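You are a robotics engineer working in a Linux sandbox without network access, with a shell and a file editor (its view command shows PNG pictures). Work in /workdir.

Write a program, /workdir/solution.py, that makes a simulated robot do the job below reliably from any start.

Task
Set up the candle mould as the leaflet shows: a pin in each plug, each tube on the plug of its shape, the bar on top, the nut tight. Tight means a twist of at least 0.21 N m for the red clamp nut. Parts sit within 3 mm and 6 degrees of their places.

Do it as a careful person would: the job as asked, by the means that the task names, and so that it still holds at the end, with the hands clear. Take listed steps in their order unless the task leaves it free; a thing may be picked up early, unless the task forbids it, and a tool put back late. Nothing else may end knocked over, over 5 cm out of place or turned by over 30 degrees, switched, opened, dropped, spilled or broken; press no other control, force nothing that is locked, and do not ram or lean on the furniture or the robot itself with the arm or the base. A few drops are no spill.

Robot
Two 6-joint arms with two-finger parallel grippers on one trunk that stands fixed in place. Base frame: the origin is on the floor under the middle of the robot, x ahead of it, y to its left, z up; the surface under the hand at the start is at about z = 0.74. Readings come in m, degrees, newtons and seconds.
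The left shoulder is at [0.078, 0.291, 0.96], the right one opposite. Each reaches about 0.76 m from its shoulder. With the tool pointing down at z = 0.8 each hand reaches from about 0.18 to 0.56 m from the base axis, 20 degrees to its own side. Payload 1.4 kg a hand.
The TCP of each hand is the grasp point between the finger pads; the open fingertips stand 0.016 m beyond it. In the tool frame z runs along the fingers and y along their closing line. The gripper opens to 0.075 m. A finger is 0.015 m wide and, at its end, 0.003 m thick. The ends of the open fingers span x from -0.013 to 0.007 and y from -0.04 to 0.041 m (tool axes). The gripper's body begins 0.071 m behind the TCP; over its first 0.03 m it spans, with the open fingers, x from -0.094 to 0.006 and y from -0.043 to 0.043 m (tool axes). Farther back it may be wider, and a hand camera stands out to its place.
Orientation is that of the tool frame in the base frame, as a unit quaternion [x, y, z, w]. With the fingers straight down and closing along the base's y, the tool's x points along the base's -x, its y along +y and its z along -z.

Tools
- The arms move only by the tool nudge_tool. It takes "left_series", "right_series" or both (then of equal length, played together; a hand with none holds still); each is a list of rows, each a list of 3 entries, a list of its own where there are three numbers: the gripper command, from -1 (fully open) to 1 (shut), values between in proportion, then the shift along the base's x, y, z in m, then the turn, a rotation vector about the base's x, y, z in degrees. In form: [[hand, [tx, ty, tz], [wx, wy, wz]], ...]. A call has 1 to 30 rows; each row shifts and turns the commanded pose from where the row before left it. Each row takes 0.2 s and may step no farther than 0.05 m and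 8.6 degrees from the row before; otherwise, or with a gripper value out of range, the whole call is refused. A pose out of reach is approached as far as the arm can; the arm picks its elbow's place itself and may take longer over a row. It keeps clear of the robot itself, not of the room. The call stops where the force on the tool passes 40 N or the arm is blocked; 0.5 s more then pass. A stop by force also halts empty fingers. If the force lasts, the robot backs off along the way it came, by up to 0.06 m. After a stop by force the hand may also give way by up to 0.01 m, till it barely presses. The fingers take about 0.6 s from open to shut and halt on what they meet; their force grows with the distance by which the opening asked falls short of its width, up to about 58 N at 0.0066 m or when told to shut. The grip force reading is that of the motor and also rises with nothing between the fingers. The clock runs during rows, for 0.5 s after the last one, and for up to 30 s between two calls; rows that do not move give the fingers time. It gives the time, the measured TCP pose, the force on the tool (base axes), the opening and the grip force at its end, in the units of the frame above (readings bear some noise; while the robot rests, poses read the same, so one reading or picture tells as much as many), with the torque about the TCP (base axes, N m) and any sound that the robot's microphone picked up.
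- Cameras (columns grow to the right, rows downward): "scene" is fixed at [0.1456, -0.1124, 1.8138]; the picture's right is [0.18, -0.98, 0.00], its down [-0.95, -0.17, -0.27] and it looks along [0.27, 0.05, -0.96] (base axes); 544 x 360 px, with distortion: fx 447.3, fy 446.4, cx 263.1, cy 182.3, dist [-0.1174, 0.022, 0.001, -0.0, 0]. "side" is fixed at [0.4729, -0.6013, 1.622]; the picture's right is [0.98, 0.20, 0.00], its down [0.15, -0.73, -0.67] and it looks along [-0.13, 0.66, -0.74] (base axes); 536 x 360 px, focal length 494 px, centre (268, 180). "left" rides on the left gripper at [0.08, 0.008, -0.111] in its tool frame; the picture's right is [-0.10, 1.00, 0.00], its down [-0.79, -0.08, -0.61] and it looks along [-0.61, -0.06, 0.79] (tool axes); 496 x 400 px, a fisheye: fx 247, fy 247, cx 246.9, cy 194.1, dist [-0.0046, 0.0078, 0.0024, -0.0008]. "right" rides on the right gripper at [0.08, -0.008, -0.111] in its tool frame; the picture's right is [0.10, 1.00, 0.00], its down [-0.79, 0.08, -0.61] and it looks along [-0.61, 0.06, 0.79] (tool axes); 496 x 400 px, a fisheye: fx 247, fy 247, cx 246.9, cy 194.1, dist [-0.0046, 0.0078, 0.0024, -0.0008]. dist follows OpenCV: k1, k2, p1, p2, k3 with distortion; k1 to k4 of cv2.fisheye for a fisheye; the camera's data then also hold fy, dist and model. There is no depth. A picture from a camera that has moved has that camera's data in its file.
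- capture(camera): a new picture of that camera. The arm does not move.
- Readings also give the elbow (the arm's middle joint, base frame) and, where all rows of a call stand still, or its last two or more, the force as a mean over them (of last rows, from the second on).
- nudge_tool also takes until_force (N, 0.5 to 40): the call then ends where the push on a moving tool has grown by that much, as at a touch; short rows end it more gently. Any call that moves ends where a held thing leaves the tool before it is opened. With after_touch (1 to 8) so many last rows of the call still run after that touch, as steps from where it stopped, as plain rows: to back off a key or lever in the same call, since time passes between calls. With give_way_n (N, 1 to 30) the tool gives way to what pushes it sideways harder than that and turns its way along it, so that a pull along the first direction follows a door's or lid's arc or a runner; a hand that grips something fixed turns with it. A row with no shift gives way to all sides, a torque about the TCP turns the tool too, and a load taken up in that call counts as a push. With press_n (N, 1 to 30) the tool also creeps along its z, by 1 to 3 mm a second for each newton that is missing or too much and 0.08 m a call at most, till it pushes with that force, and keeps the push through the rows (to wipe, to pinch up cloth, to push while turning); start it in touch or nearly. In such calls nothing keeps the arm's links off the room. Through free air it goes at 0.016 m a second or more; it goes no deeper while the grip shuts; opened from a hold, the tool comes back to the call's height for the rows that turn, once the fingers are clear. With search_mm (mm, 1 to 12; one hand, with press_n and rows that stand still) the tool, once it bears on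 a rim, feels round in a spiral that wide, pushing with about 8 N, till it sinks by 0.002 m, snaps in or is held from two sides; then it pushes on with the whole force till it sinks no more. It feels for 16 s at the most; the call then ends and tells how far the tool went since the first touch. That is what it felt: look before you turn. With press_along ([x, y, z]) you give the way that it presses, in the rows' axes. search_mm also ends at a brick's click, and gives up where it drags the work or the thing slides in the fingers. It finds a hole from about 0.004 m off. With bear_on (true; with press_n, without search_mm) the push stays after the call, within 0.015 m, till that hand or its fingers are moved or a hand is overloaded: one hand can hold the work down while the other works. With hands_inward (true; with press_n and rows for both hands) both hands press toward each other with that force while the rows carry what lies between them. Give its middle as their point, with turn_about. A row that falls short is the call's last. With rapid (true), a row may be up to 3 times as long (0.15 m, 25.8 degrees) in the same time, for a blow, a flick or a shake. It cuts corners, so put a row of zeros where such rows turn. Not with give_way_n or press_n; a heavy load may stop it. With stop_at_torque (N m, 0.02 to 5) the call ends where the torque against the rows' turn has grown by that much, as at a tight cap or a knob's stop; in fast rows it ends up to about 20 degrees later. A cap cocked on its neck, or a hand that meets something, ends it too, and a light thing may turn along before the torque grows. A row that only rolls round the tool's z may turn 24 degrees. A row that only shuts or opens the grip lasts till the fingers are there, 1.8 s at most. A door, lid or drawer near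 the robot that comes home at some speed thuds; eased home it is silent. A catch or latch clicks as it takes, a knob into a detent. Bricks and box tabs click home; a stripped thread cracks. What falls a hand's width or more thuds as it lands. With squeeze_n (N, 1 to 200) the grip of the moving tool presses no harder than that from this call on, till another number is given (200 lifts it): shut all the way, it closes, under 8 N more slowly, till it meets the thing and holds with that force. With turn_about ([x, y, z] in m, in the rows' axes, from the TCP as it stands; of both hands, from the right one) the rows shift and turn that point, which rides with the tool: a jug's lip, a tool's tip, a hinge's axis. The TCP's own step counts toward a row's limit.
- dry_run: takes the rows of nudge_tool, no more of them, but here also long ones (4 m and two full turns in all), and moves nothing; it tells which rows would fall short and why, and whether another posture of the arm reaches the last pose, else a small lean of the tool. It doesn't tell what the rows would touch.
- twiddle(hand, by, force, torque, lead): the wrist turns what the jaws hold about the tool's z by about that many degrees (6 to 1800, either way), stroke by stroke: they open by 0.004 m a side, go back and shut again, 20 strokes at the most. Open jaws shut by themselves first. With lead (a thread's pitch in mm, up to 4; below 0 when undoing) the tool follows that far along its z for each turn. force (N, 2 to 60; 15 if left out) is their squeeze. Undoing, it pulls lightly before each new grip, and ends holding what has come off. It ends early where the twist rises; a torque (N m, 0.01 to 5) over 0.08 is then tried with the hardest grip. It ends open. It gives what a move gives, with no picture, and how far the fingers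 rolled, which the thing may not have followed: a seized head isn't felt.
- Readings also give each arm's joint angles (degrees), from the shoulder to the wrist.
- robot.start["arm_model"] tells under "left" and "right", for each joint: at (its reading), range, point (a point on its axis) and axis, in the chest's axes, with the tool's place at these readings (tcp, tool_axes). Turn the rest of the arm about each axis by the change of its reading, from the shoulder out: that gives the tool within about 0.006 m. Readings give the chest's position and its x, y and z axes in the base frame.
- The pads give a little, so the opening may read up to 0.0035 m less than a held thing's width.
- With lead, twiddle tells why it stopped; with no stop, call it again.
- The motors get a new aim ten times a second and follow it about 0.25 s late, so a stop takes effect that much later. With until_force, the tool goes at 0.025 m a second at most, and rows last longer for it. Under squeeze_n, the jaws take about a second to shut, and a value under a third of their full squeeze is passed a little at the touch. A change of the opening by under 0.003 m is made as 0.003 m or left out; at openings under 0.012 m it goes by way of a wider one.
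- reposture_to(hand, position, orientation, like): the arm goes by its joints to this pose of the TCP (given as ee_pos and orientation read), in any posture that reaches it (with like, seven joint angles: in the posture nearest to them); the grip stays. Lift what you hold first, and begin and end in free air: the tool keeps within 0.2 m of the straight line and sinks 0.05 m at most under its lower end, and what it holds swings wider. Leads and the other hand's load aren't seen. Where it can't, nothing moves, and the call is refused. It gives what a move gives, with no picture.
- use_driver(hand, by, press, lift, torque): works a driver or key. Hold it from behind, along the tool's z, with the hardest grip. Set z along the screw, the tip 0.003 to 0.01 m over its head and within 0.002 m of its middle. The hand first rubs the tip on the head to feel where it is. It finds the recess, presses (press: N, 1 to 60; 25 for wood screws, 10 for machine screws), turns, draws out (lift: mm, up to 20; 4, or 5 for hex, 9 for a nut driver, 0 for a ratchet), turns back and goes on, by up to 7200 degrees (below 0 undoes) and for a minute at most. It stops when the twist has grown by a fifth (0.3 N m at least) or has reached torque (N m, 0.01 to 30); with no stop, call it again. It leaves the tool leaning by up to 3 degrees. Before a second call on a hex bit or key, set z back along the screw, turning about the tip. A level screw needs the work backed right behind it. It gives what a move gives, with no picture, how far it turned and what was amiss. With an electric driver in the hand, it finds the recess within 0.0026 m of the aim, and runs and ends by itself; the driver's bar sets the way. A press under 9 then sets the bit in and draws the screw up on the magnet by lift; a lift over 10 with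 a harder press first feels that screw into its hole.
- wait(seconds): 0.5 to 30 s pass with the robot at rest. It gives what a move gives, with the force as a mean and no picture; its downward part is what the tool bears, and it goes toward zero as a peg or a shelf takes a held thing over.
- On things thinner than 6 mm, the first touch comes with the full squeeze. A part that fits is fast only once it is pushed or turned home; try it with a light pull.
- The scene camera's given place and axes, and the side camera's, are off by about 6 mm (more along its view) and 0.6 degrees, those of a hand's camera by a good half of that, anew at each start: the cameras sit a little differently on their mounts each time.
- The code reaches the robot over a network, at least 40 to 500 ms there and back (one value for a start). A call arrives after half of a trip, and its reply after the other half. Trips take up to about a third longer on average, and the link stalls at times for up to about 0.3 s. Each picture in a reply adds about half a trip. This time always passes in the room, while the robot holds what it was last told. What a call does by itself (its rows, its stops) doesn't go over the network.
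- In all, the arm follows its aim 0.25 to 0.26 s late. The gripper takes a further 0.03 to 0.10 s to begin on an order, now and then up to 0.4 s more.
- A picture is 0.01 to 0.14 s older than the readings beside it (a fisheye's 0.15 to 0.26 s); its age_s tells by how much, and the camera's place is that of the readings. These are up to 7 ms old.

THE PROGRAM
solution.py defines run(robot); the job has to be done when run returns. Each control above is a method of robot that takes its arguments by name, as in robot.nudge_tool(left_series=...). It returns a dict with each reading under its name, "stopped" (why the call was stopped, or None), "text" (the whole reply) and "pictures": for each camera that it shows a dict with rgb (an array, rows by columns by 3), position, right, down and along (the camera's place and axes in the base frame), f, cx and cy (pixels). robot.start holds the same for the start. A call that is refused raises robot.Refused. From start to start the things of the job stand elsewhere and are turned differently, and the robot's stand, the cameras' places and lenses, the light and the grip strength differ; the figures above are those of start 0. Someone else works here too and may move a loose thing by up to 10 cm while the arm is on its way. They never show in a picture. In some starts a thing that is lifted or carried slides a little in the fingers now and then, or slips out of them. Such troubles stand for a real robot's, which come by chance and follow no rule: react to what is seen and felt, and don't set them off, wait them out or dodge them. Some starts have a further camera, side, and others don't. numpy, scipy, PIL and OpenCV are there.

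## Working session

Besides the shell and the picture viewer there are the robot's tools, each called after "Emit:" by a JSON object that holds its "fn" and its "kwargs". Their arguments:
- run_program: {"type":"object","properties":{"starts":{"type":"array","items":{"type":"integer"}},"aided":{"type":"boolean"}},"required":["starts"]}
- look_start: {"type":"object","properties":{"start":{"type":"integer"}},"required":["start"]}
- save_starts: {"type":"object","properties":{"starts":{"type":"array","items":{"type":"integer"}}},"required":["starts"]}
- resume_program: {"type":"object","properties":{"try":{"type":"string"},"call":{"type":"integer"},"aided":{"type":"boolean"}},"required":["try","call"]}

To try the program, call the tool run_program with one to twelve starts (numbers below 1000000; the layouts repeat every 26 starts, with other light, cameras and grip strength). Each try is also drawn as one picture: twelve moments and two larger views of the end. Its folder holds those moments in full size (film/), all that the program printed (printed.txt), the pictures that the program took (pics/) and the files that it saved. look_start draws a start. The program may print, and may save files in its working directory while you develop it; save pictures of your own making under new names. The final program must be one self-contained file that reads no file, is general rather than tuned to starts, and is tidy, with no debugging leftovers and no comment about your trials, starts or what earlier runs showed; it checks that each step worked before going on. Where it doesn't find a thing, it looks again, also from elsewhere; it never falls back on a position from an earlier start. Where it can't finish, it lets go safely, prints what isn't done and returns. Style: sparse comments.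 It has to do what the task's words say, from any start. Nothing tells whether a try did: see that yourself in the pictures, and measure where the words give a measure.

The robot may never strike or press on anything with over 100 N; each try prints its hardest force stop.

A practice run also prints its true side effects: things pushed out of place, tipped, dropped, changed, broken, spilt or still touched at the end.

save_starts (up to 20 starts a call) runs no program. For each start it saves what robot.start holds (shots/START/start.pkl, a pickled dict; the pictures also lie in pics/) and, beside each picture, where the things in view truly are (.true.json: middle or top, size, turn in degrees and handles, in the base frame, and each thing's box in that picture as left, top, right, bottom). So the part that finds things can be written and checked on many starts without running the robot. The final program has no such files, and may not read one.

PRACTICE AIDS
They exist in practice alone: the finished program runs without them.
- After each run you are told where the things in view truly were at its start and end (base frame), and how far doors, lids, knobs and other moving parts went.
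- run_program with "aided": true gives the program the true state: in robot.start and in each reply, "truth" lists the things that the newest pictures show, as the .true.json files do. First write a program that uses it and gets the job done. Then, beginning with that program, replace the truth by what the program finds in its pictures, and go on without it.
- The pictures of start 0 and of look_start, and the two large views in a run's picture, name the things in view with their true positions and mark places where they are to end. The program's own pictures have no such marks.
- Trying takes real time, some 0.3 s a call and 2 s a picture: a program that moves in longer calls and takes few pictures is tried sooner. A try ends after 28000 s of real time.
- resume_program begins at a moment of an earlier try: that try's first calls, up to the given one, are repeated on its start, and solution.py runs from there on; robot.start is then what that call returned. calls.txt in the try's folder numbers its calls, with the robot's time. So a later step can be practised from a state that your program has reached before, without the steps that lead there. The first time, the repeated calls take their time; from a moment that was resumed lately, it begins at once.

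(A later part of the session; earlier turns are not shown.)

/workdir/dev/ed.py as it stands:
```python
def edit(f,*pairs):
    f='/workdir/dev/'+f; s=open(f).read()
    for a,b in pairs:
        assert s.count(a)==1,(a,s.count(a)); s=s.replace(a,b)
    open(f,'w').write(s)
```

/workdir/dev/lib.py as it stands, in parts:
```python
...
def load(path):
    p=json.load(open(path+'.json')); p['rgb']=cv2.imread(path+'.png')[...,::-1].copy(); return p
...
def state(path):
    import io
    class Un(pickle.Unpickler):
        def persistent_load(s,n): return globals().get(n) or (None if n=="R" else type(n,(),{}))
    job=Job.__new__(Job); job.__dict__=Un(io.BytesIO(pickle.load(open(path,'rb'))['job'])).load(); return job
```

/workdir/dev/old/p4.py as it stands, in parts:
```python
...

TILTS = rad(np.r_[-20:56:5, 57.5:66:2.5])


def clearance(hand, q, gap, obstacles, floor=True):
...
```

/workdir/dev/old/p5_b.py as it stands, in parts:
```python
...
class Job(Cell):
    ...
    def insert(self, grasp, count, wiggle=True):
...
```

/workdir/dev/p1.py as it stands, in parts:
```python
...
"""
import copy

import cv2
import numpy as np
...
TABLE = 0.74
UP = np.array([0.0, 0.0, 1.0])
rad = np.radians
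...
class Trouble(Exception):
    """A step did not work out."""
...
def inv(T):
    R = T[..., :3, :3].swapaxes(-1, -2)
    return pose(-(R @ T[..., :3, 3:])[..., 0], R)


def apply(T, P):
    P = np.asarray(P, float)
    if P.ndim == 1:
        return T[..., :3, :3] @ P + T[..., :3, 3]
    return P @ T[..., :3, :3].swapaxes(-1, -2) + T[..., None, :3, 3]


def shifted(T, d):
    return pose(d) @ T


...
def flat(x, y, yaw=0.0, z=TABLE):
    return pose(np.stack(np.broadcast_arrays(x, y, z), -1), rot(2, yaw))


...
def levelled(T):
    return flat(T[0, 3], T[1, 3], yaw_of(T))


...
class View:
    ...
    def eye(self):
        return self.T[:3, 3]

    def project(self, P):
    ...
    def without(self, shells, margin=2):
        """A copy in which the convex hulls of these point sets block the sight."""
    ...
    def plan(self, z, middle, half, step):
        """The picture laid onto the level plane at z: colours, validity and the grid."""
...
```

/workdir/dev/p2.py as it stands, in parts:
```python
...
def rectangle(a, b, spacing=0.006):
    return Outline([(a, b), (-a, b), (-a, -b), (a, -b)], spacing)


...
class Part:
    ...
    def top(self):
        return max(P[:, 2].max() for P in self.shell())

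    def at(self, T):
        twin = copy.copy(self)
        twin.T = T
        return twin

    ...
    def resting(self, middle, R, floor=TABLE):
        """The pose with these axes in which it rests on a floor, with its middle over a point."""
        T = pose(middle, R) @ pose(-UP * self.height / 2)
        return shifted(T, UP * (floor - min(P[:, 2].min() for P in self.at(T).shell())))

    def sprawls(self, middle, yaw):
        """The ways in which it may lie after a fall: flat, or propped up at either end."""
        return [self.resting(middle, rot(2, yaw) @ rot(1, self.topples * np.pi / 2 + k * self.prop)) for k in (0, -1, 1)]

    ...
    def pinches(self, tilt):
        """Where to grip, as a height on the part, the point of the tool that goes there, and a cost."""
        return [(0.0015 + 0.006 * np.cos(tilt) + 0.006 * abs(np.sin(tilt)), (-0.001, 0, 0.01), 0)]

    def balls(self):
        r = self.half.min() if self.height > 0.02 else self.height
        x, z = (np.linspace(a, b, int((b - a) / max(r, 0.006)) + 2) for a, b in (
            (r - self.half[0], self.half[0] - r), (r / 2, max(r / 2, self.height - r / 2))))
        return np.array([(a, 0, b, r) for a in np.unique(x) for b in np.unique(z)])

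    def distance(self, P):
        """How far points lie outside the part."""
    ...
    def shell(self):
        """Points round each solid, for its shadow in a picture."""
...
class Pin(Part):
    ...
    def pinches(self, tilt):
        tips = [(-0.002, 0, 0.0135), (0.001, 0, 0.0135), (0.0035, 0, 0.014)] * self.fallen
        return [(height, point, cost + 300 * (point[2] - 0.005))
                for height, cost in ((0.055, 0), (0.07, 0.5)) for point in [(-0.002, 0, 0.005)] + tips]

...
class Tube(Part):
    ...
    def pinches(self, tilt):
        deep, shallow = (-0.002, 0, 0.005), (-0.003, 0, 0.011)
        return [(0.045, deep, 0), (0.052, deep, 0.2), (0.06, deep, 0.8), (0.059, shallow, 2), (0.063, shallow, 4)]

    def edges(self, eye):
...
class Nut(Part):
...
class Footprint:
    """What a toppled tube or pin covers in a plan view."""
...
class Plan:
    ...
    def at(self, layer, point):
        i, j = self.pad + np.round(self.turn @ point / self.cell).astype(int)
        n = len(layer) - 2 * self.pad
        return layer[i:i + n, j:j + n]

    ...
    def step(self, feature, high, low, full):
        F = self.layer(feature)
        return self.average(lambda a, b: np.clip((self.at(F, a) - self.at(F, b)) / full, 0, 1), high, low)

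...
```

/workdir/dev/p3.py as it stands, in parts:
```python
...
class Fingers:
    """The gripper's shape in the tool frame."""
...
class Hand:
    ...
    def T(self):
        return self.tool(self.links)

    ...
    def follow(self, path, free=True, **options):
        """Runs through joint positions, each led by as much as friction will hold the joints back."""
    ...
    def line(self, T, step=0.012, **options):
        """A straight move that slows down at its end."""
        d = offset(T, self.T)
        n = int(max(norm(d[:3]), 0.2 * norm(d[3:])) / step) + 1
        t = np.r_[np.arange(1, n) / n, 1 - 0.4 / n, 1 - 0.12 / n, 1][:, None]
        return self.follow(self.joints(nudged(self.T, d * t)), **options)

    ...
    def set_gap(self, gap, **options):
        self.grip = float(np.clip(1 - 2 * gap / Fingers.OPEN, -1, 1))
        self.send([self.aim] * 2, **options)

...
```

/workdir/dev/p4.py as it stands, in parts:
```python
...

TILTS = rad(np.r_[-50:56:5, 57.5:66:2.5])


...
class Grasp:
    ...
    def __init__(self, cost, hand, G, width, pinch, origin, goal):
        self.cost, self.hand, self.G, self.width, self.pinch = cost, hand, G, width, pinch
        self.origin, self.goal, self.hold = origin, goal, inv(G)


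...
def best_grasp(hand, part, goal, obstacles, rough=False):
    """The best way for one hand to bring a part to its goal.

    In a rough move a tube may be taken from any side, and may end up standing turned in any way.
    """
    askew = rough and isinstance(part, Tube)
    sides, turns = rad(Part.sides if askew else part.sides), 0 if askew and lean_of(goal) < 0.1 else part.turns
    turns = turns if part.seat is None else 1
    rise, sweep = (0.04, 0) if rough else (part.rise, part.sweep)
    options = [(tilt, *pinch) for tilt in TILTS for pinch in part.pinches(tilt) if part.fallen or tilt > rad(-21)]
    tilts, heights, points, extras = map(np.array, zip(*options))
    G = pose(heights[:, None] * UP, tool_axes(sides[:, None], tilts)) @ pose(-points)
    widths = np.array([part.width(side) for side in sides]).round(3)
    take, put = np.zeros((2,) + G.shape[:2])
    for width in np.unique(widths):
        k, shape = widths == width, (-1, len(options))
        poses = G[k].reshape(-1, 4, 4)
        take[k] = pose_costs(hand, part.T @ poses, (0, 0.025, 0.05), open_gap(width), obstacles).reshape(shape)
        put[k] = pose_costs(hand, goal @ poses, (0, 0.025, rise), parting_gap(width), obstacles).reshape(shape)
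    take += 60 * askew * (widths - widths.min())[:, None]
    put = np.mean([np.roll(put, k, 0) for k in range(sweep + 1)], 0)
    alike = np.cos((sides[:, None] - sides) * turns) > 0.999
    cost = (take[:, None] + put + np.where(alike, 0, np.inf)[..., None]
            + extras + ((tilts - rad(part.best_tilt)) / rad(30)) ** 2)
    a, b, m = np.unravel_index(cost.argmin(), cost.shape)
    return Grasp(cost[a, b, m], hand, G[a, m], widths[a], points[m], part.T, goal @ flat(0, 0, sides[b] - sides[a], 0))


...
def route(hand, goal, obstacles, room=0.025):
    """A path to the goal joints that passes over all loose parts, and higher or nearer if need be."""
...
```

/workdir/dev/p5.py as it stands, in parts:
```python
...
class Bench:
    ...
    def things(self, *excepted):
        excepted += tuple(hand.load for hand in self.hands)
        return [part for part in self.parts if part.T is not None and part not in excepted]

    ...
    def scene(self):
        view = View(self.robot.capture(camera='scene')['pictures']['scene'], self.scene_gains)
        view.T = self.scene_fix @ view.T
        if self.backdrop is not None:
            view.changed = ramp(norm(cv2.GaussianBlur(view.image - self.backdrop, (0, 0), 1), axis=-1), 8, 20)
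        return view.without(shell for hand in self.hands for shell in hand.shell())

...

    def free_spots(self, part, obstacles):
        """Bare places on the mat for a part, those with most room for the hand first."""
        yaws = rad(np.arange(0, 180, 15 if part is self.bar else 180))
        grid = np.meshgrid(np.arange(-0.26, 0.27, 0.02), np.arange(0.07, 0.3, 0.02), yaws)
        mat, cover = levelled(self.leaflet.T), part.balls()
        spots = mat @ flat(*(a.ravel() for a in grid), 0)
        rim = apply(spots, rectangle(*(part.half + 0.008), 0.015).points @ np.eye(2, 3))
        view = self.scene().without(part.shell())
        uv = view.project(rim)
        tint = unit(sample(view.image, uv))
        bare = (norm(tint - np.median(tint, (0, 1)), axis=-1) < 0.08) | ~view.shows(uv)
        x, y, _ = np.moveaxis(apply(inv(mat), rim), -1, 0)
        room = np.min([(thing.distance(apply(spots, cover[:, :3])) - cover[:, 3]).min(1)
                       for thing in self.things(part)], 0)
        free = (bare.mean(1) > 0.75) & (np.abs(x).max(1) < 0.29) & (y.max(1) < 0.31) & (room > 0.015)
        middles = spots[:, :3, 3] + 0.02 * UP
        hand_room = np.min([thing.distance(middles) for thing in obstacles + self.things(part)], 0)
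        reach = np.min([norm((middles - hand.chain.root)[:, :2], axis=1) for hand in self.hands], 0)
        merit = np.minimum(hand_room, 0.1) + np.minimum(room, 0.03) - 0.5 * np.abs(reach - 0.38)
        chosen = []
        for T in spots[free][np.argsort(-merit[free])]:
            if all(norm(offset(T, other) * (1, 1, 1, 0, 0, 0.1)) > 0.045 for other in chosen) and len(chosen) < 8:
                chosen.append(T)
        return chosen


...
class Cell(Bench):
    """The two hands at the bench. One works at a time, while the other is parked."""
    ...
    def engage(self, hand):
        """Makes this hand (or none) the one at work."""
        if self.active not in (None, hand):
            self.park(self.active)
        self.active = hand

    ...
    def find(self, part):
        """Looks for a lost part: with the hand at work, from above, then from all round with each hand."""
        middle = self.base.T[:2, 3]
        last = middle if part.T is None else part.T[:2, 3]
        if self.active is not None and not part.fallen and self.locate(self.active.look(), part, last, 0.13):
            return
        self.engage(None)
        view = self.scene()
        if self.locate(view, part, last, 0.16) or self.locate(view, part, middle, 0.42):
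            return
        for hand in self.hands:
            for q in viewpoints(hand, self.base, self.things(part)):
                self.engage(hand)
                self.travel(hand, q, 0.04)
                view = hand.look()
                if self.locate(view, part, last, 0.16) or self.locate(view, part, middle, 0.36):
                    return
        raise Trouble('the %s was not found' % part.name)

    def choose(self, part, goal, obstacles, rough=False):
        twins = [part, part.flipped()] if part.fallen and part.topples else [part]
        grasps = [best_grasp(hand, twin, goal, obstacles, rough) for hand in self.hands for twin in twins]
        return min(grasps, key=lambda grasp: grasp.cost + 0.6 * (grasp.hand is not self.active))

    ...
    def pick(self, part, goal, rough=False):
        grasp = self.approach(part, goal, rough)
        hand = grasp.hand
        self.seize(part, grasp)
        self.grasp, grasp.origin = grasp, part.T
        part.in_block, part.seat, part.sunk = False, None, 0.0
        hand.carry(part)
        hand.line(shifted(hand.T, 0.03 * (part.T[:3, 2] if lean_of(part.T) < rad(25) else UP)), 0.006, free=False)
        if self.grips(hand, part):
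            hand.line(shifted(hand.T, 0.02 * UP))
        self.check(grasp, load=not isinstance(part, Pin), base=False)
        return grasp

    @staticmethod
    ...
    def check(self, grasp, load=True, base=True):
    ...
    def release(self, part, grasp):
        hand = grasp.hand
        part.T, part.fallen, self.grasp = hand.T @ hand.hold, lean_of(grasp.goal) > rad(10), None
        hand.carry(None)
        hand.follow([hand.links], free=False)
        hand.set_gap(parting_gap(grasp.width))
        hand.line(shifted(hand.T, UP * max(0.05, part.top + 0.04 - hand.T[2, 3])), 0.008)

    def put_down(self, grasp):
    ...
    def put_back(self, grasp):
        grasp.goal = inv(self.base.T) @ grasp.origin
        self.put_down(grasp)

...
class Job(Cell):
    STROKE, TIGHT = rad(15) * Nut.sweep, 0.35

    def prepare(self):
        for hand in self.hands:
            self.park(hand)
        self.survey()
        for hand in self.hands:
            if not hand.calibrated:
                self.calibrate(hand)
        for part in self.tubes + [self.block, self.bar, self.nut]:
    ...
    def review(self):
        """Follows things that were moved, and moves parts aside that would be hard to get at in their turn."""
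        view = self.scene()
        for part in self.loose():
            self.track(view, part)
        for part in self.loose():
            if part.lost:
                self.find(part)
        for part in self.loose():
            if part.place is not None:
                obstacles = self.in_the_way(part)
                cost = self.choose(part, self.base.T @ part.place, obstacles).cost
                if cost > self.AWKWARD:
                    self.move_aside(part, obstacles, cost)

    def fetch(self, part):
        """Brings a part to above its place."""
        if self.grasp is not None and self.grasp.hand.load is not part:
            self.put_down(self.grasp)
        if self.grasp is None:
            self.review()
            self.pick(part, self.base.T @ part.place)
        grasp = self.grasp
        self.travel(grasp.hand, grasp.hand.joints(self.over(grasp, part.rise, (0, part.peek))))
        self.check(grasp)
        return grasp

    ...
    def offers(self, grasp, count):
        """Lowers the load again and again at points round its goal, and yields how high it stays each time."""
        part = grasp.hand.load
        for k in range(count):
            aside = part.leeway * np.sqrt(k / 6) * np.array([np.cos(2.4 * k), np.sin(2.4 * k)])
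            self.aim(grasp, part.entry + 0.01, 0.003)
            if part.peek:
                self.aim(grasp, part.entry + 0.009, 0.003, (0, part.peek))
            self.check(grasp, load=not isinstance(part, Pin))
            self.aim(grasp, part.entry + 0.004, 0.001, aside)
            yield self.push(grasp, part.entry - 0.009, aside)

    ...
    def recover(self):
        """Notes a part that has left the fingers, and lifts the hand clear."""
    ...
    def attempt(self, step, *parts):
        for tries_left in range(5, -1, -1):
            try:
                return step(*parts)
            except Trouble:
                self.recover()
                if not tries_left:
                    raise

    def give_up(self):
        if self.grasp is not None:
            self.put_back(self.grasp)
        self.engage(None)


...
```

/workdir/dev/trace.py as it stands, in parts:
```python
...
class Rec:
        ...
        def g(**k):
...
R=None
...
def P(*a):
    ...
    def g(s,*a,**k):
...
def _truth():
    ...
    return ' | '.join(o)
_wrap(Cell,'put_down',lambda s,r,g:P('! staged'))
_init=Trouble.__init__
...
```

```bash
cd /workdir/dev; cat > /tmp/e2.py <<'EOF'
import sys; sys.path.insert(0,'/workdir/dev')
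from ed import edit
edit('p4.py',
("""TILTS = rad(np.r_[-50:56:5, 57.5:66:2.5])
""","""TILTS = rad(np.r_[-20:56:5, 57.5:66:2.5])
TILTS_AFTER_FALL = rad(np.r_[-110:-60:15, -60:66:5, 75:111:15])
"""),
("""    options = [(tilt, *pinch) for tilt in TILTS for pinch in part.pinches(tilt) if part.fallen or tilt > rad(-21)]
""","""    options = [(tilt, *pinch) for tilt in (TILTS_AFTER_FALL if part.fallen else TILTS) for pinch in part.pinches(tilt)]
"""),
("""            + extras + ((tilts - rad(part.best_tilt)) / rad(30)) ** 2)
""","""            + extras + np.minimum(((tilts - rad(part.best_tilt)) / rad(30)) ** 2, 3))
"""))
edit('p2.py',
("""        return [(0.045, deep, 0), (0.052, deep, 0.2), (0.06, deep, 0.8), (0.059, shallow, 2), (0.063, shallow, 4)]
""","""        return ([(0.045, deep, 0), (0.052, deep, 0.2), (0.06, deep, 0.8), (0.059, shallow, 2), (0.063, shallow, 4)]
                + [(height, (0, 0, 0.012), 2) for height in (0.035, 0.048, 0.062)] * self.fallen)
"""))
edit('p5.py',
("""    def free_spots(self, part, obstacles):
        \"\"\"Bare places on the mat for a part, those with most room for the hand first.\"\"\"
        yaws = rad(np.arange(0, 180, 15 if part is self.bar else 180))
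        grid = np.meshgrid(np.arange(-0.26, 0.27, 0.02), np.arange(0.07, 0.3, 0.02), yaws)
        mat, cover = levelled(self.leaflet.T), part.balls()
        spots = mat @ flat(*(a.ravel() for a in grid), 0)
        rim = apply(spots, rectangle(*(part.half + 0.008), 0.015).points @ np.eye(2, 3))
        view = self.scene().without(part.shell())
        uv = view.project(rim)
""","""    def free_spots(self, view, part, obstacles, lying):
        \"\"\"Poses for a part on bare places of the mat, those with most room for the hand first.\"\"\"
        yaws = rad(np.arange(0, 180, 15 if lying or part is self.bar else 180))
        grid = np.meshgrid(np.arange(-0.26, 0.27, 0.02), np.arange(0.07, 0.3, 0.02), yaws)
        mat, cover = levelled(self.leaflet.T), part.balls()
        spots = mat @ flat(*(a.ravel() for a in grid), 0)
        middles, half = spots[:, :3, 3] + 0.02 * UP, Footprint(part).half if lying else part.half
        rim = apply(spots, rectangle(*(half + 0.008), 0.015).points @ np.eye(2, 3))
        if lying:
            spots = spots @ shifted(part.sprawls(np.zeros(3), 0)[0], -TABLE * UP)
        uv = view.project(rim)
"""),
("""        middles = spots[:, :3, 3] + 0.02 * UP
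        hand_room""","""        hand_room"""),
("""        self.engage(None)
        plans = []
        for spot in self.free_spots(part, obstacles):
            onward = self.choose(part.at(spot), self.base.T @ part.place, obstacles).cost
            if onward < min(cost - 2, self.AWKWARD) and len(plans) < 4:
                plans.append((onward + self.choose(part, spot, self.things(part), True).cost, spot))
        total, spot = min(plans, key=lambda plan: plan[0], default=(np.inf, None))
        if total < np.inf and total < 2 * cost:
            self.put_down(self.pick(part, spot, True))
""","""        self.engage(None)
        view = self.scene().without(part.shell())
        for lying in [False] * isinstance(part, (Tube, Bar, Nut)) + [True] * (part.fallen and part.topples):
            plans = []
            for spot in self.free_spots(view, part, obstacles, lying):
                moved = part.at(spot)
                moved.fallen = lying
                onward = self.choose(moved, self.base.T @ part.place, obstacles).cost if len(plans) < 4 else np.inf
                if onward < min(cost - 2, self.AWKWARD * (1 + lying)):
                    plans.append((onward + self.choose(part, spot, self.things(part), True).cost, spot))
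            total, spot = min(plans, key=lambda plan: plan[0], default=(np.inf, None))
            if total < 2 * cost:
                part.moves += 1
                return self.put_down(self.pick(part, spot, True))
"""),
("""                if cost > self.AWKWARD:
""","""                if cost > self.AWKWARD * (1 + part.moves) and part.moves < 4:
"""))
EOF
python3 /tmp/e2.py; cat > g1.py <<'EOF'
"""planner coverage for lying tubes"""
from lib import *
rnd=np.random.default_rng(0)
for run in sys.argv[1:]:
    job=state(f'/workdir/runs/{run}/state5.pkl'); job.active=None
    for tube in job.tubes+job.pins[:1]:
        o=[]; T0=tube.T; goal=job.base.T@tube.place; seat,tube.seat=tube.seat,None
        if seat is not None: T0=job.block.T
        while len(o)<8:
            mid=T0[:3,3]+rnd.uniform(0,1)*(goal[:3,3]-T0[:3,3])+np.r_[rnd.normal(0,.03,2),0]; yaw=rnd.uniform(0,2*np.pi)
            tube.fallen=True; tube.T=tube.sprawls(mid,yaw)[0]; b=tube.balls()
            if min((t.distance(apply(tube.T,b[:,:3]))-b[:,3]).min() for t in job.things(tube))<0.0: continue
            t0=time.time(); g=job.choose(tube,goal,job.things(tube)); r=job.choose(tube,tube.T,job.things(tube),True)
            o.append('%4.1f/%4.1f'%(g.cost,r.cost))
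        tube.T,tube.fallen=T0,False
        print(run,tube.name[:3],'  '.join(o),'%.1fs'%(time.time()-t0))
EOF
python3 g1.py 024_start0 024_start4 024_start8
```

```text
024_start0 rou  6.1/ 5.2   8.7/ 6.6   6.5/ 7.3   6.7/ 7.9   5.0/ 5.6   inf/ inf   7.2/ 6.7   7.4/ 7.7 2.9s
024_start0 squ  5.2/ 5.1   5.4/ 7.5   5.8/ 4.1   4.1/ 3.2   5.7/ 4.1   6.7/ 5.4   7.5/ 4.7   4.4/ 3.6 0.8s
024_start0 ova  8.9/15.7   inf/ 9.7   inf/ 8.1   inf/ 8.4   inf/13.7   inf/ 7.3   inf/10.6   inf/ inf 0.8s
024_start0 hex  7.2/ 4.9   6.1/ 5.7   6.0/ 4.7   6.0/ 5.5   inf/ 4.7   6.1/ 5.7   inf/ 6.7   6.2/ 5.0 1.0s
024_start0 pin  7.1/ 7.7   8.3/ 8.4   5.9/ 7.0   inf/ inf   9.4/ 8.0   9.6/ 8.0   5.9/ 7.3   inf/ inf 2.3s
024_start4 rou  3.8/ 4.0   7.0/ 8.7   inf/ 4.2   7.1/ 6.7   3.8/ 4.1   inf/ 4.4   7.8/ 6.0   inf/ 4.3 2.5s
024_start4 squ  inf/ 6.3   7.8/ 9.1   7.0/ 8.9   inf/15.7   inf/ 6.2   inf/ 6.6   inf/ 8.1   inf/ 7.6 0.9s
024_start4 ova  inf/ 8.1   inf/ inf   inf/ 6.7   inf/10.2   inf/ 7.7   inf/ 7.8   4.8/ 9.6   inf/ 5.6 1.0s
024_start4 hex  inf/ 6.6   inf/ 7.1   inf/ 9.0   inf/ inf   inf/ inf   inf/ inf   7.9/ inf   inf/ 7.5 1.0s
024_start4 pin  inf/ inf   inf/ inf   inf/ inf   inf/10.6   inf/ inf   inf/ 9.6   inf/ inf   inf/ inf 2.1s
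024_start8 rou  5.4/ 4.8   3.7/ 5.2   7.7/ 4.1   4.7/ 4.6   4.2/ 4.6   3.5/ 3.9   4.7/ 5.3   3.2/ 3.6 2.7s
024_start8 squ 11.1/ 5.0   8.8/ 6.8  13.1/ 5.3  11.0/12.7   5.0/ 6.4   inf/ 6.0   6.4/ 6.3  10.5/ 4.7 0.9s
024_start8 ova  inf/ 8.3   inf/ 8.7   inf/ 7.3   inf/10.2   inf/10.0   inf/ 8.6   inf/ 6.7   inf/ inf 1.3s
024_start8 hex  6.1/ 4.6  10.6/ 5.4   9.1/ 5.5   7.2/ 8.6   6.4/ 6.8   7.1/ 6.1   8.1/ 6.6   inf/ 4.9 1.0s
024_start8 pin  7.6/ 7.5   8.5/ 8.9   inf/ inf   inf/ inf   9.0/18.4   inf/ inf   inf/ inf   9.9/ 9.6 2.3s
```

```bash
cd /workdir/dev; cat > /tmp/e3.py <<'EOF'
import sys; sys.path.insert(0,'/workdir/dev')
from ed import edit
edit('p4.py',
("rad(np.r_[-110:-60:15, -60:66:5, 75:111:15])","rad(np.r_[-60:66:5, 75:116:10])"),
("np.minimum(((tilts - rad(part.best_tilt)) / rad(30)) ** 2, 3))","((tilts - rad(part.best_tilt)) / rad(30)) ** 2)"),
("""        self.origin, self.goal, self.hold = origin, goal, inv(G)
""","""        self.origin, self.goal, self.hold, self.aside = origin, goal, inv(G), False
"""))
edit('p5.py',
("""        self.grasp, grasp.origin = grasp, part.T
""","""        self.grasp, grasp.origin, grasp.aside = grasp, part.T, rough
"""),
("""        self.check(grasp, load=not isinstance(part, Pin), base=False)
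        return grasp
""","""        self.check(grasp, load=part not in self.pins, base=False)
        if part in self.tubes and apply(inv(hand.hold), UP * Fingers.TIP)[2] > part.height - 0.005:
            self.put_back(grasp)
            raise Trouble('the %s slid to the fingertips' % part.name)
        return grasp
"""),
("""        grasp.goal = inv(self.base.T) @ grasp.origin
""","""        grasp.goal, grasp.aside = inv(self.base.T) @ grasp.origin, True
"""),
("""self.grasp is not None and self.grasp.hand.load is not part:""","""self.grasp is not None and self.grasp.aside:"""),
("""load=not isinstance(part, Pin))""","""load=part not in self.pins)"""),
("""        for tries_left in range(5, -1, -1):
            try:
                return step(*parts)
            except Trouble:
                self.recover()
                if not tries_left:
                    raise

    def give_up(self):
        if self.grasp is not None:
            self.put_back(self.grasp)
        self.engage(None)
""","""        for k in range(self.TRIES):
            try:
                if k:
                    self.recover()
                return step(*parts)
            except Trouble:
                if k == self.TRIES - 1:
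                    raise

    def let_go(self):
        \"\"\"Puts back what is held, or else sets it down right below.\"\"\"
        grasp = self.grasp
        with suppress(Trouble):
            self.put_back(grasp)
        if self.grasp is not None:
            hand = grasp.hand
            drop = hand.load.at(hand.T @ hand.hold).bottom - TABLE
            hand.line(shifted(hand.T, -UP * (drop + 0.005)), 0.004, free=False, until_force=6)
            self.release(hand.load, grasp)

    def give_up(self):
        with suppress(Trouble):
            self.recover()
            if self.grasp is not None:
                self.let_go()
            self.engage(None)
"""),
("""    STROKE, TIGHT = rad(15) * Nut.sweep, 0.35
""","""    STROKE, TIGHT, TRIES = rad(15) * Nut.sweep, 0.35, 7
"""))
edit('p1.py',("import copy\n","import copy\nfrom contextlib import suppress\n"))
edit('p2.py',("""        return max(P[:, 2].max() for P in self.shell())
""","""        return max(P[:, 2].max() for P in self.shell())

    @property
    def bottom(self):
        return min(P[:, 2].min() for P in self.shell())
"""),
("UP * (floor - min(P[:, 2].min() for P in self.at(T).shell()))","UP * (floor - self.at(T).bottom)"))
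EOF
python3 /tmp/e3.py
cat > x_drop.py <<'EOF'

_rng=None; _dropped=set(); _travel=Cell.travel
def _dtravel(self,h,q,room=0.025):
    global _rng
    if _rng is None: _rng=np.random.default_rng(int(abs(self.hands[0].mount[0,3])*1e7+abs(self.hands[0].chain.root[0]*1e5)+R.start['left_ee_pos'][0]*1e4))
    part=h.load
    if part is None or part.name in _dropped or part.name not in DROPS or self.grasp.aside: return _travel(self,h,q,room)
    _dropped.add(part.name)
    path=route(h,q,self.things(),room); k=max(1,int(len(path)*_rng.uniform(.05,.75))); g=self.grasp
    row=h.row_to; n=[0]
    def row_to(T):
        n[0]+=1
        if n[0]==k+2: h.grip=float(1-2*min(g.width+.008,.075)/.075)
        return row(T)
    h.row_to=row_to; h.follow(path[:k+2]); del h.row_to; h.set_gap(min(g.width+.008,.075))
    t=[t for t in _truth() if part.name.split()[0] in t['name'] and 'block' not in t['name']]
    P('! dropped',part.name,k,len(path),[(x['centre'],x['yaw'],x['tilt']) for x in t if part.name!='pin' or x['tilt']>5 or x['centre'][2]<.78])
    raise Trouble('drill')
Cell.travel=_dtravel
DROPS=('round tube','square tube','oval tube','hexagonal tube')
_steps0=Job.steps
def _steps(self):
    for s in _steps0(self):
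        if 'tighten' not in s[0]: yield s
Job.steps=_steps
EOF
sed -i "s/_wrap(Cell,'put_down',lambda s,r,g:P('! staged'))/_wrap(Cell,'put_down',lambda s,r,g:P('! staged','lying' if lean_of(g.goal)>.2 else ''))\n_wrap(Cell,'find',lambda s,r,p:P('! found',p.name,p.middle*1e3,'lean %.0f'%np.degrees(lean_of(p.T))))/" trace.py
./build.sh dev "" x_drop.py
```

```text
2047 ../solution.py
```

Emit:
{"fn": "run_program", "kwargs": {"starts": [0,2,5,7,8,13], "aided": true}}

```text
start 0: the program ran to its end; ended at 773 s after 294 calls; force stops 0; side effects: none; picture: runs/026_start0/film.png
truly, at the start (base frame, m): wick pin middle [0.395, -0.145, 0.793], turned -57.0 degrees; wick pin middle [0.425, -0.126, 0.793], turned -57.0 degrees; wick pin middle [0.455, -0.106, 0.793], turned -57.0 degrees; wick pin middle [0.485, -0.087, 0.793], turned -57.0 degrees; round mould tube middle [0.568, 0.186, 0.775], turned 140.0 degrees; square mould tube middle [0.353, 0.316, 0.775], turned 22.0 degrees; oval mould tube middle [0.565, 0.085, 0.775], turned -101.0 degrees; hexagonal mould tube middle [0.517, 0.406, 0.775], turned 115.0 degrees; wick bar middle [0.331, 0.132, 0.745], turned 83.0 degrees; red clamp nut middle [0.558, -0.028, 0.747], turned -121.0 degrees; indigo ring tile middle [0.349, -0.415, 0.754], turned -82.0 degrees; orange ring tile middle [0.349, -0.327, 0.754], turned -82.0 degrees; magenta ring tile middle [0.423, -0.415, 0.754], turned -98.0 degrees; candle mould base middle [0.48, 0.145, 0.796], turned -90.0 degrees; yellow ring tile middle [0.423, -0.327, 0.754], turned -98.0 degrees; green ring tile middle [0.349, -0.239, 0.754], turned -98.0 degrees
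truly, at the end (base frame, m): wick pin middle [0.479, 0.044, 0.805], turned -45.0 degrees; wick pin middle [0.48, 0.103, 0.805], turned -46.0 degrees; wick pin middle [0.478, 0.189, 0.805], turned -33.0 degrees; wick pin middle [0.48, 0.244, 0.805], turned -30.0 degrees; round mould tube middle [0.568, 0.186, 0.775], turned 140.0 degrees; square mould tube middle [0.479, 0.189, 0.795], turned 180.0 degrees; oval mould tube middle [0.585, 0.101, 0.758], turned -179.0 degrees; hexagonal mould tube middle [0.517, 0.406, 0.775], turned 115.0 degrees; wick bar middle [0.331, 0.132, 0.745], turned 83.0 degrees; red clamp nut middle [0.558, -0.028, 0.747], turned -121.0 degrees; indigo ring tile middle [0.349, -0.415, 0.754], turned -82.0 degrees; magenta ring tile middle [0.423, -0.415, 0.754], turned -98.0 degrees; orange ring tile middle [0.349, -0.327, 0.754], turned -82.0 degrees; yellow ring tile middle [0.423, -0.327, 0.754], turned -98.0 degrees; vermilion ring tile middle [0.497, -0.415, 0.754], turned -94.0 degrees; green ring tile middle [0.349, -0.239, 0.754], turned -98.0 degrees
[152 368s] ! dropped square tube 11 29 [([0.309, 0.302, 0.761], 22.0, 90)]
[152 368s] ! trouble drill
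[192 463s] ! dropped oval tube 8 12 [([0.589, 0.085, 0.758], -32.0, 90)]
[192 463s] ! trouble drill
[210 518s] ! moved oval mould tube [0.591, 0.084, 0.758] -> [0.601, 0.082, 0.762] 180.0 8.0 tilt 87
[214 525s] ! slip [('oval moul', [0.562, 0.082, 0.764], 88)] hand [578.1 122.3 826.5]
[214 525s] ! trouble the left arm was stopped on its way
[235 591s] ! moved oval mould tube [0.574, 0.081, 0.758] -> [0.582, 0.083, 0.761] -9.0 174.0 tilt 89
[237 597s] ! slip [('oval moul', [0.573, 0.098, 0.759], 90)] hand [560.8  54.5 804.1]
[237 597s] ! trouble the oval tube slipped out of the fingers
[243 614s] ! found oval tube [570.  103.7 757.7] lean 89
[251 648s] ! moved oval mould tube [0.577, 0.098, 0.758] -> [0.582, 0.1, 0.758] -1.0 -1.0 tilt 90
[265 678s] ! trouble the oval tube is not between the fingers
[283 738s] ! moved oval mould tube [0.583, 0.1, 0.758] -> [0.6, 0.104, 0.763] 4.0 -2.0 tilt 90
[284 741s] ! slip [('oval moul', [0.589, 0.101, 0.759], 90)] hand [582.   71.4 776.8]
[284 741s] ! trouble the oval tube slipped out of the fingers
[287 748s] ! trouble there is no grasp for the oval tube
[290 756s] ! trouble there is no grasp for the oval tube
[290 756s] ! GIVE UP there is no grasp for the oval tube
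[294 772s] DONE pin 1.0/0/2 pin 2.2/0/3 pin 1.0/0/1 pin 1.4/0/3 squ 0.2/0/180 ova 112.2/91/90 rou 108.6/0/0 hex 363.5/25/0 bar 173.6/173/0 nut 215.0/0/0

start 2: the program ran to its end; ended at 194 s after 84 calls; force stops 0; side effects: none; picture: runs/026_start2/film.png
truly, at the start (base frame, m): wick pin middle [0.38, -0.137, 0.793], turned -91.0 degrees; wick pin middle [0.416, -0.138, 0.793], turned -91.0 degrees; wick pin middle [0.452, -0.139, 0.793], turned -91.0 degrees; wick pin middle [0.488, -0.14, 0.793], turned -91.0 degrees; round mould tube middle [0.436, 0.225, 0.775], turned -139.0 degrees; square mould tube middle [0.642, 0.305, 0.775], turned 155.0 degrees; oval mould tube middle [0.561, 0.245, 0.775], turned -8.0 degrees; hexagonal mould tube middle [0.485, 0.305, 0.775], turned -118.0 degrees; wick bar middle [0.374, 0.048, 0.745], turned 98.0 degrees; red clamp nut middle [0.607, -0.093, 0.747], turned -137.0 degrees; orange ring tile middle [0.399, -0.427, 0.754], turned -82.0 degrees; indigo ring tile middle [0.399, -0.515, 0.754], turned -82.0 degrees; green ring tile middle [0.399, -0.339, 0.754], turned -98.0 degrees; yellow ring tile middle [0.473, -0.427, 0.754], turned -98.0 degrees; magenta ring tile middle [0.473, -0.515, 0.754], turned -98.0 degrees; teal ring tile middle [0.473, -0.339, 0.754], turned -86.0 degrees
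truly, at the end (base frame, m): wick pin middle [0.529, -0.054, 0.805], turned -90.0 degrees; wick pin middle [0.415, -0.137, 0.793], turned -92.0 degrees; wick pin middle [0.451, -0.138, 0.793], turned -92.0 degrees; wick pin middle [0.487, -0.139, 0.793], turned -92.0 degrees; round mould tube middle [0.436, 0.225, 0.775], turned -139.0 degrees; square mould tube middle [0.642, 0.305, 0.775], turned 155.0 degrees; oval mould tube middle [0.425, 0.076, 0.775], turned -91.0 degrees; hexagonal mould tube middle [0.485, 0.305, 0.775], turned -118.0 degrees; wick bar middle [0.374, 0.048, 0.745], turned 98.0 degrees; red clamp nut middle [0.607, -0.093, 0.747], turned -137.0 degrees; candle mould base middle [0.53, 0.045, 0.796], turned -90.0 degrees; wick pin block middle [0.432, -0.136, 0.753], turned -92.0 degrees; leaflet middle [0.752, 0.039, 0.873], turned -89.0 degrees; violet ring tile middle [0.547, -0.339, 0.754], turned -90.0 degrees; teal ring tile middle [0.473, -0.339, 0.754], turned -86.0 degrees; red ring tile middle [0.621, -0.339, 0.754], turned -86.0 degrees
[57 146s] ! staged 
[82 191s] !  in pinches |     + [(height, (0, 0, 0.012), 2) for height in (0.035, 0.048, 0.062)] * self.fallen) |       ~~~~~~~~~~~~~~~~~~~~~~~~~~~~~~~~~~~~~~~~~~~~~~~~~~~~~~~~~~~~~~~~~^~~~~~~~~~~~~ | TypeError: can't multiply sequence by non-int of type 'nump

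start 5: the program ran to its end; ended at 591 s after 220 calls; force stops 0; side effects: none; picture: runs/026_start5/film.png
truly, at the start (base frame, m): wick pin middle [0.408, -0.15, 0.793], turned -96.0 degrees; wick pin middle [0.444, -0.153, 0.793], turned -96.0 degrees; wick pin middle [0.479, -0.157, 0.793], turned -96.0 degrees; wick pin middle [0.515, -0.16, 0.793], turned -96.0 degrees; round mould tube middle [0.525, 0.236, 0.775], turned 152.0 degrees; square mould tube middle [0.573, 0.317, 0.775], turned 62.0 degrees; oval mould tube middle [0.355, 0.279, 0.775], turned -74.0 degrees; hexagonal mould tube middle [0.443, 0.245, 0.775], turned -5.0 degrees; wick bar middle [0.327, 0.081, 0.745], turned 81.0 degrees; red clamp nut middle [0.571, -0.272, 0.747], turned 48.0 degrees; orange ring tile middle [0.349, -0.427, 0.754], turned -82.0 degrees; indigo ring tile middle [0.349, -0.515, 0.754], turned -82.0 degrees; green ring tile middle [0.349, -0.339, 0.754], turned -98.0 degrees; yellow ring tile middle [0.423, -0.427, 0.754], turned -98.0 degrees; magenta ring tile middle [0.423, -0.515, 0.754], turned -98.0 degrees; teal ring tile middle [0.423, -0.339, 0.754], turned -86.0 degrees
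truly, at the end (base frame, m): wick pin middle [0.479, -0.054, 0.805], turned -59.0 degrees; wick pin middle [0.478, 0.001, 0.805], turned -75.0 degrees; wick pin middle [0.479, 0.088, 0.805], turned -90.0 degrees; wick pin middle [0.48, 0.144, 0.805], turned -71.0 degrees; round mould tube middle [0.525, 0.236, 0.775], turned 152.0 degrees; square mould tube middle [0.48, 0.089, 0.795], turned 0.0 degrees; oval mould tube middle [0.564, 0.132, 0.764], turned 1.0 degrees; hexagonal mould tube middle [0.443, 0.245, 0.775], turned -5.0 degrees; wick bar middle [0.327, 0.081, 0.745], turned 81.0 degrees; red clamp nut middle [0.571, -0.272, 0.747], turned 48.0 degrees; indigo ring tile middle [0.349, -0.515, 0.754], turned -82.0 degrees; orange ring tile middle [0.349, -0.427, 0.754], turned -82.0 degrees; magenta ring tile middle [0.423, -0.515, 0.754], turned -98.0 degrees; green ring tile middle [0.349, -0.339, 0.754], turned -98.0 degrees; yellow ring tile middle [0.423, -0.427, 0.754], turned -98.0 degrees; teal ring tile middle [0.423, -0.339, 0.754], turned -86.0 degrees
[156 344s] ! dropped square tube 2 19 [([0.574, 0.318, 0.775], 62.0, 0)]
[156 344s] ! trouble drill
[198 433s] ! dropped oval tube 15 24 [([0.564, 0.132, 0.764], 1.0, 90)]
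[198 433s] ! trouble drill
[207 476s] ! trouble there is no grasp for the oval tube
[211 494s] ! trouble there is no grasp for the oval tube
[213 494s] ! trouble there is no grasp for the oval tube
[215 494s] ! trouble there is no grasp for the oval tube
[217 494s] ! trouble there is no grasp for the oval tube
[219 494s] ! trouble there is no grasp for the oval tube
[219 494s] ! GIVE UP there is no grasp for the oval tube
[220 494s] DONE pin 1.4/0/3 pin 2.0/0/3 pin 1.4/0/2 pin 1.0/0/1 squ 0.2/0/0 ova 158.6/91/90 rou 103.4/0/0 hex 302.9/25/0 bar 181.0/171/0 nut 344.7/0/0

start 7: the program ran to its end; ended at 565 s after 229 calls; force stops 0; side effects: none; picture: runs/026_start7/film.png
truly, at the start (base frame, m): wick pin middle [0.403, -0.18, 0.793], turned -110.0 degrees; wick pin middle [0.437, -0.193, 0.793], turned -110.0 degrees; wick pin middle [0.47, -0.205, 0.793], turned -110.0 degrees; wick pin middle [0.504, -0.218, 0.793], turned -110.0 degrees; round mould tube middle [0.564, 0.079, 0.775], turned 177.0 degrees; square mould tube middle [0.385, 0.258, 0.775], turned -17.0 degrees; oval mould tube middle [0.678, 0.303, 0.775], turned -87.0 degrees; hexagonal mould tube middle [0.509, 0.267, 0.775], turned 140.0 degrees; wick bar middle [0.384, -0.004, 0.745], turned -82.0 degrees; red clamp nut middle [0.568, 0.002, 0.747], turned 162.0 degrees; orange ring tile middle [0.349, -0.427, 0.754], turned -82.0 degrees; indigo ring tile middle [0.349, -0.515, 0.754], turned -82.0 degrees; green ring tile middle [0.349, -0.339, 0.754], turned -98.0 degrees; yellow ring tile middle [0.423, -0.427, 0.754], turned -98.0 degrees; magenta ring tile middle [0.423, -0.515, 0.754], turned -98.0 degrees; candle mould base middle [0.48, 0.045, 0.796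], turned -90.0 degrees
truly, at the end (base frame, m): wick pin middle [0.479, 0.144, 0.805], turned -59.0 degrees; wick pin middle [0.479, 0.088, 0.805], turned -90.0 degrees; wick pin middle [0.479, 0.0, 0.805], turned -75.0 degrees; wick pin middle [0.478, -0.056, 0.805], turned -90.0 degrees; round mould tube middle [0.564, 0.079, 0.775], turned 177.0 degrees; square mould tube middle [0.48, 0.089, 0.795], turned -89.0 degrees; oval mould tube middle [0.39, 0.262, 0.775], turned -92.0 degrees; hexagonal mould tube middle [0.509, 0.267, 0.775], turned 140.0 degrees; wick bar middle [0.384, -0.004, 0.745], turned -82.0 degrees; red clamp nut middle [0.568, 0.002, 0.747], turned 162.0 degrees; candle mould base middle [0.48, 0.045, 0.796], turned -90.0 degrees; indigo ring tile middle [0.349, -0.515, 0.754], turned -82.0 degrees; orange ring tile middle [0.349, -0.427, 0.754], turned -82.0 degrees; green ring tile middle [0.349, -0.339, 0.754], turned -98.0 degrees; magenta ring tile middle [0.423, -0.515, 0.754], turned -98.0 degrees; yellow ring tile middle [0.423, -0.427, 0.754], turned -98.0 degrees
[151 373s] ! dropped square tube 2 21 [([0.39, 0.261, 0.775], -16.0, 0)]
[151 373s] ! trouble drill
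[156 384s] ! found square tube [388.  250.5 790.4] lean 1
[195 477s] ! dropped oval tube 6 28 [([0.694, 0.304, 0.775], -87.0, 0)]
[195 477s] ! trouble drill
[200 490s] ! found oval tube [691.4 294.9 774.9] lean 0
[227 562s] ! staged 
[227 562s] !  in pinches |     + [(height, (0, 0, 0.012), 2) for height in (0.035, 0.048, 0.062)] * self.fallen) |       ~~~~~~~~~~~~~~~~~~~~~~~~~~~~~~~~~~~~~~~~~~~~~~~~~~~~~~~~~~~~~~~~~^~~~~~~~~~~~~ | TypeError: can't multiply sequence by non-int of type 'num

start 8: the program ran to its end; ended at 400 s after 183 calls; force stops 0; side effects: none; picture: runs/026_start8/film.png
truly, at the start (base frame, m): wick pin middle [0.364, -0.192, 0.793], turned -102.0 degrees; wick pin middle [0.399, -0.199, 0.793], turned -102.0 degrees; wick pin middle [0.434, -0.207, 0.793], turned -102.0 degrees; wick pin middle [0.47, -0.214, 0.793], turned -102.0 degrees; round mould tube middle [0.432, 0.268, 0.775], turned 111.0 degrees; square mould tube middle [0.552, 0.245, 0.775], turned -58.0 degrees; oval mould tube middle [0.553, 0.171, 0.775], turned -105.0 degrees; hexagonal mould tube middle [0.351, 0.221, 0.775], turned -87.0 degrees; wick bar middle [0.352, 0.035, 0.745], turned -83.0 degrees; red clamp nut middle [0.541, -0.261, 0.747], turned 30.0 degrees; orange ring tile middle [0.349, -0.477, 0.754], turned -82.0 degrees; green ring tile middle [0.349, -0.389, 0.754], turned -98.0 degrees; indigo ring tile middle [0.349, -0.565, 0.754], turned -82.0 degrees; yellow ring tile middle [0.423, -0.477, 0.754], turned -98.0 degrees; teal ring tile middle [0.423, -0.389, 0.754], turned -86.0 degrees; magenta ring tile middle [0.423, -0.565, 0.754], turned -98.0 degrees
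truly, at the end (base frame, m): wick pin middle [0.479, -0.106, 0.805], turned -60.0 degrees; wick pin middle [0.478, -0.05, 0.805], turned -74.0 degrees; wick pin middle [0.481, 0.039, 0.805], turned -75.0 degrees; wick pin middle [0.478, 0.094, 0.805], turned -90.0 degrees; round mould tube middle [0.417, 0.271, 0.775], turned 98.0 degrees; square mould tube middle [0.402, 0.161, 0.761], turned 165.0 degrees; oval mould tube middle [0.553, 0.171, 0.775], turned -105.0 degrees; hexagonal mould tube middle [0.351, 0.221, 0.775], turned -87.0 degrees; wick bar middle [0.352, 0.035, 0.745], turned -83.0 degrees; red clamp nut middle [0.541, -0.261, 0.747], turned 30.0 degrees; candle mould base middle [0.48, -0.005, 0.796], turned -90.0 degrees; leaflet middle [0.709, 0.018, 0.873], turned -89.0 degrees; orange ring tile middle [0.349, -0.477, 0.754], turned -82.0 degrees; indigo ring tile middle [0.349, -0.565, 0.754], turned -82.0 degrees; green ring tile middle [0.349, -0.389, 0.754], turned -98.0 degrees; wick pin block middle [0.415, -0.204, 0.753], turned -102.0 degrees
[146 310s] ! moved round mould tube [0.432, 0.268, 0.775] -> [0.417, 0.271, 0.775] 111.0 98.0 tilt 0
[147 311s] ! dropped square tube 8 16 [([0.463, 0.225, 0.761], 165.0, 90)]
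[147 311s] ! trouble drill
[170 376s] ! moved square mould tube [0.463, 0.225, 0.761] -> [0.465, 0.227, 0.767] 165.0 165.0 tilt 90
[179 395s] ! moved square mould tube [0.4, 0.162, 0.766] -> [0.402, 0.161, 0.761] 165.0 165.0 tilt 90
[181 398s] ! staged lying
[181 398s] !  in pinches |     + [(height, (0, 0, 0.012), 2) for height in (0.035, 0.048, 0.062)] * self.fallen) |       ~~~~~~~~~~~~~~~~~~~~~~~~~~~~~~~~~~~~~~~~~~~~~~~~~~~~~~~~~~~~~~~~~^~~~~~~~~~~~~ | TypeError: can't multiply sequence by non-int of type 'num

start 13: the program ran to its end; ended at 381 s after 176 calls; force stops 0; side effects: none; picture: runs/026_start13/film.png
truly, at the start (base frame, m): wick pin middle [0.481, -0.136, 0.793], turned -98.0 degrees; wick pin middle [0.517, -0.142, 0.793], turned -98.0 degrees; wick pin middle [0.552, -0.147, 0.793], turned -98.0 degrees; wick pin middle [0.588, -0.152, 0.793], turned -98.0 degrees; round mould tube middle [0.431, 0.35, 0.775], turned 91.0 degrees; square mould tube middle [0.399, 0.214, 0.775], turned -75.0 degrees; oval mould tube middle [0.595, 0.332, 0.775], turned -15.0 degrees; hexagonal mould tube middle [0.517, 0.375, 0.775], turned -112.0 degrees; wick bar middle [0.414, -0.05, 0.745], turned -96.0 degrees; red clamp nut middle [0.441, 0.115, 0.747], turned 88.0 degrees; indigo ring tile middle [0.399, -0.465, 0.754], turned -82.0 degrees; orange ring tile middle [0.399, -0.377, 0.754], turned -82.0 degrees; green ring tile middle [0.399, -0.289, 0.754], turned -98.0 degrees; magenta ring tile middle [0.473, -0.465, 0.754], turned -98.0 degrees; yellow ring tile middle [0.473, -0.377, 0.754], turned -98.0 degrees; candle mould base middle [0.53, 0.095, 0.796], turned -90.0 degrees
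truly, at the end (base frame, m): wick pin middle [0.529, -0.006, 0.805], turned -74.0 degrees; wick pin middle [0.528, 0.05, 0.805], turned -76.0 degrees; wick pin middle [0.531, 0.14, 0.805], turned -91.0 degrees; wick pin middle [0.529, 0.194, 0.805], turned -94.0 degrees; round mould tube middle [0.431, 0.35, 0.775], turned 91.0 degrees; square mould tube middle [0.397, 0.237, 0.775], turned -103.0 degrees; oval mould tube middle [0.595, 0.332, 0.775], turned -15.0 degrees; hexagonal mould tube middle [0.517, 0.375, 0.775], turned -112.0 degrees; wick bar middle [0.414, -0.05, 0.745], turned -96.0 degrees; red clamp nut middle [0.441, 0.115, 0.747], turned 88.0 degrees; candle mould base middle [0.53, 0.095, 0.796], turned -90.0 degrees; indigo ring tile middle [0.399, -0.465, 0.754], turned -82.0 degrees; leaflet middle [0.761, 0.095, 0.873], turned -90.0 degrees; orange ring tile middle [0.399, -0.377, 0.754], turned -82.0 degrees; magenta ring tile middle [0.473, -0.465, 0.754], turned -98.0 degrees; wick pin block middle [0.532, -0.148, 0.753], turned -98.0 degrees
[147 311s] ! dropped square tube 20 28 [([0.459, 0.271, 0.761], -42.0, 90)]
[147 311s] ! trouble drill
[153 324s] ! found square tube [463.8 268.  761. ] lean 88
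[162 353s] ! moved square mould tube [0.459, 0.271, 0.761] -> [0.462, 0.27, 0.765] -42.0 -130.0 tilt 90
[174 380s] ! staged 
[174 380s] !  in pinches |     + [(height, (0, 0, 0.012), 2) for height in (0.035, 0.048, 0.062)] * self.fallen) |       ~~~~~~~~~~~~~~~~~~~~~~~~~~~~~~~~~~~~~~~~~~~~~~~~~~~~~~~~~~~~~~~~~^~~~~~~~~~~~~ | TypeError: can't multiply sequence by non-int of type 'num
```

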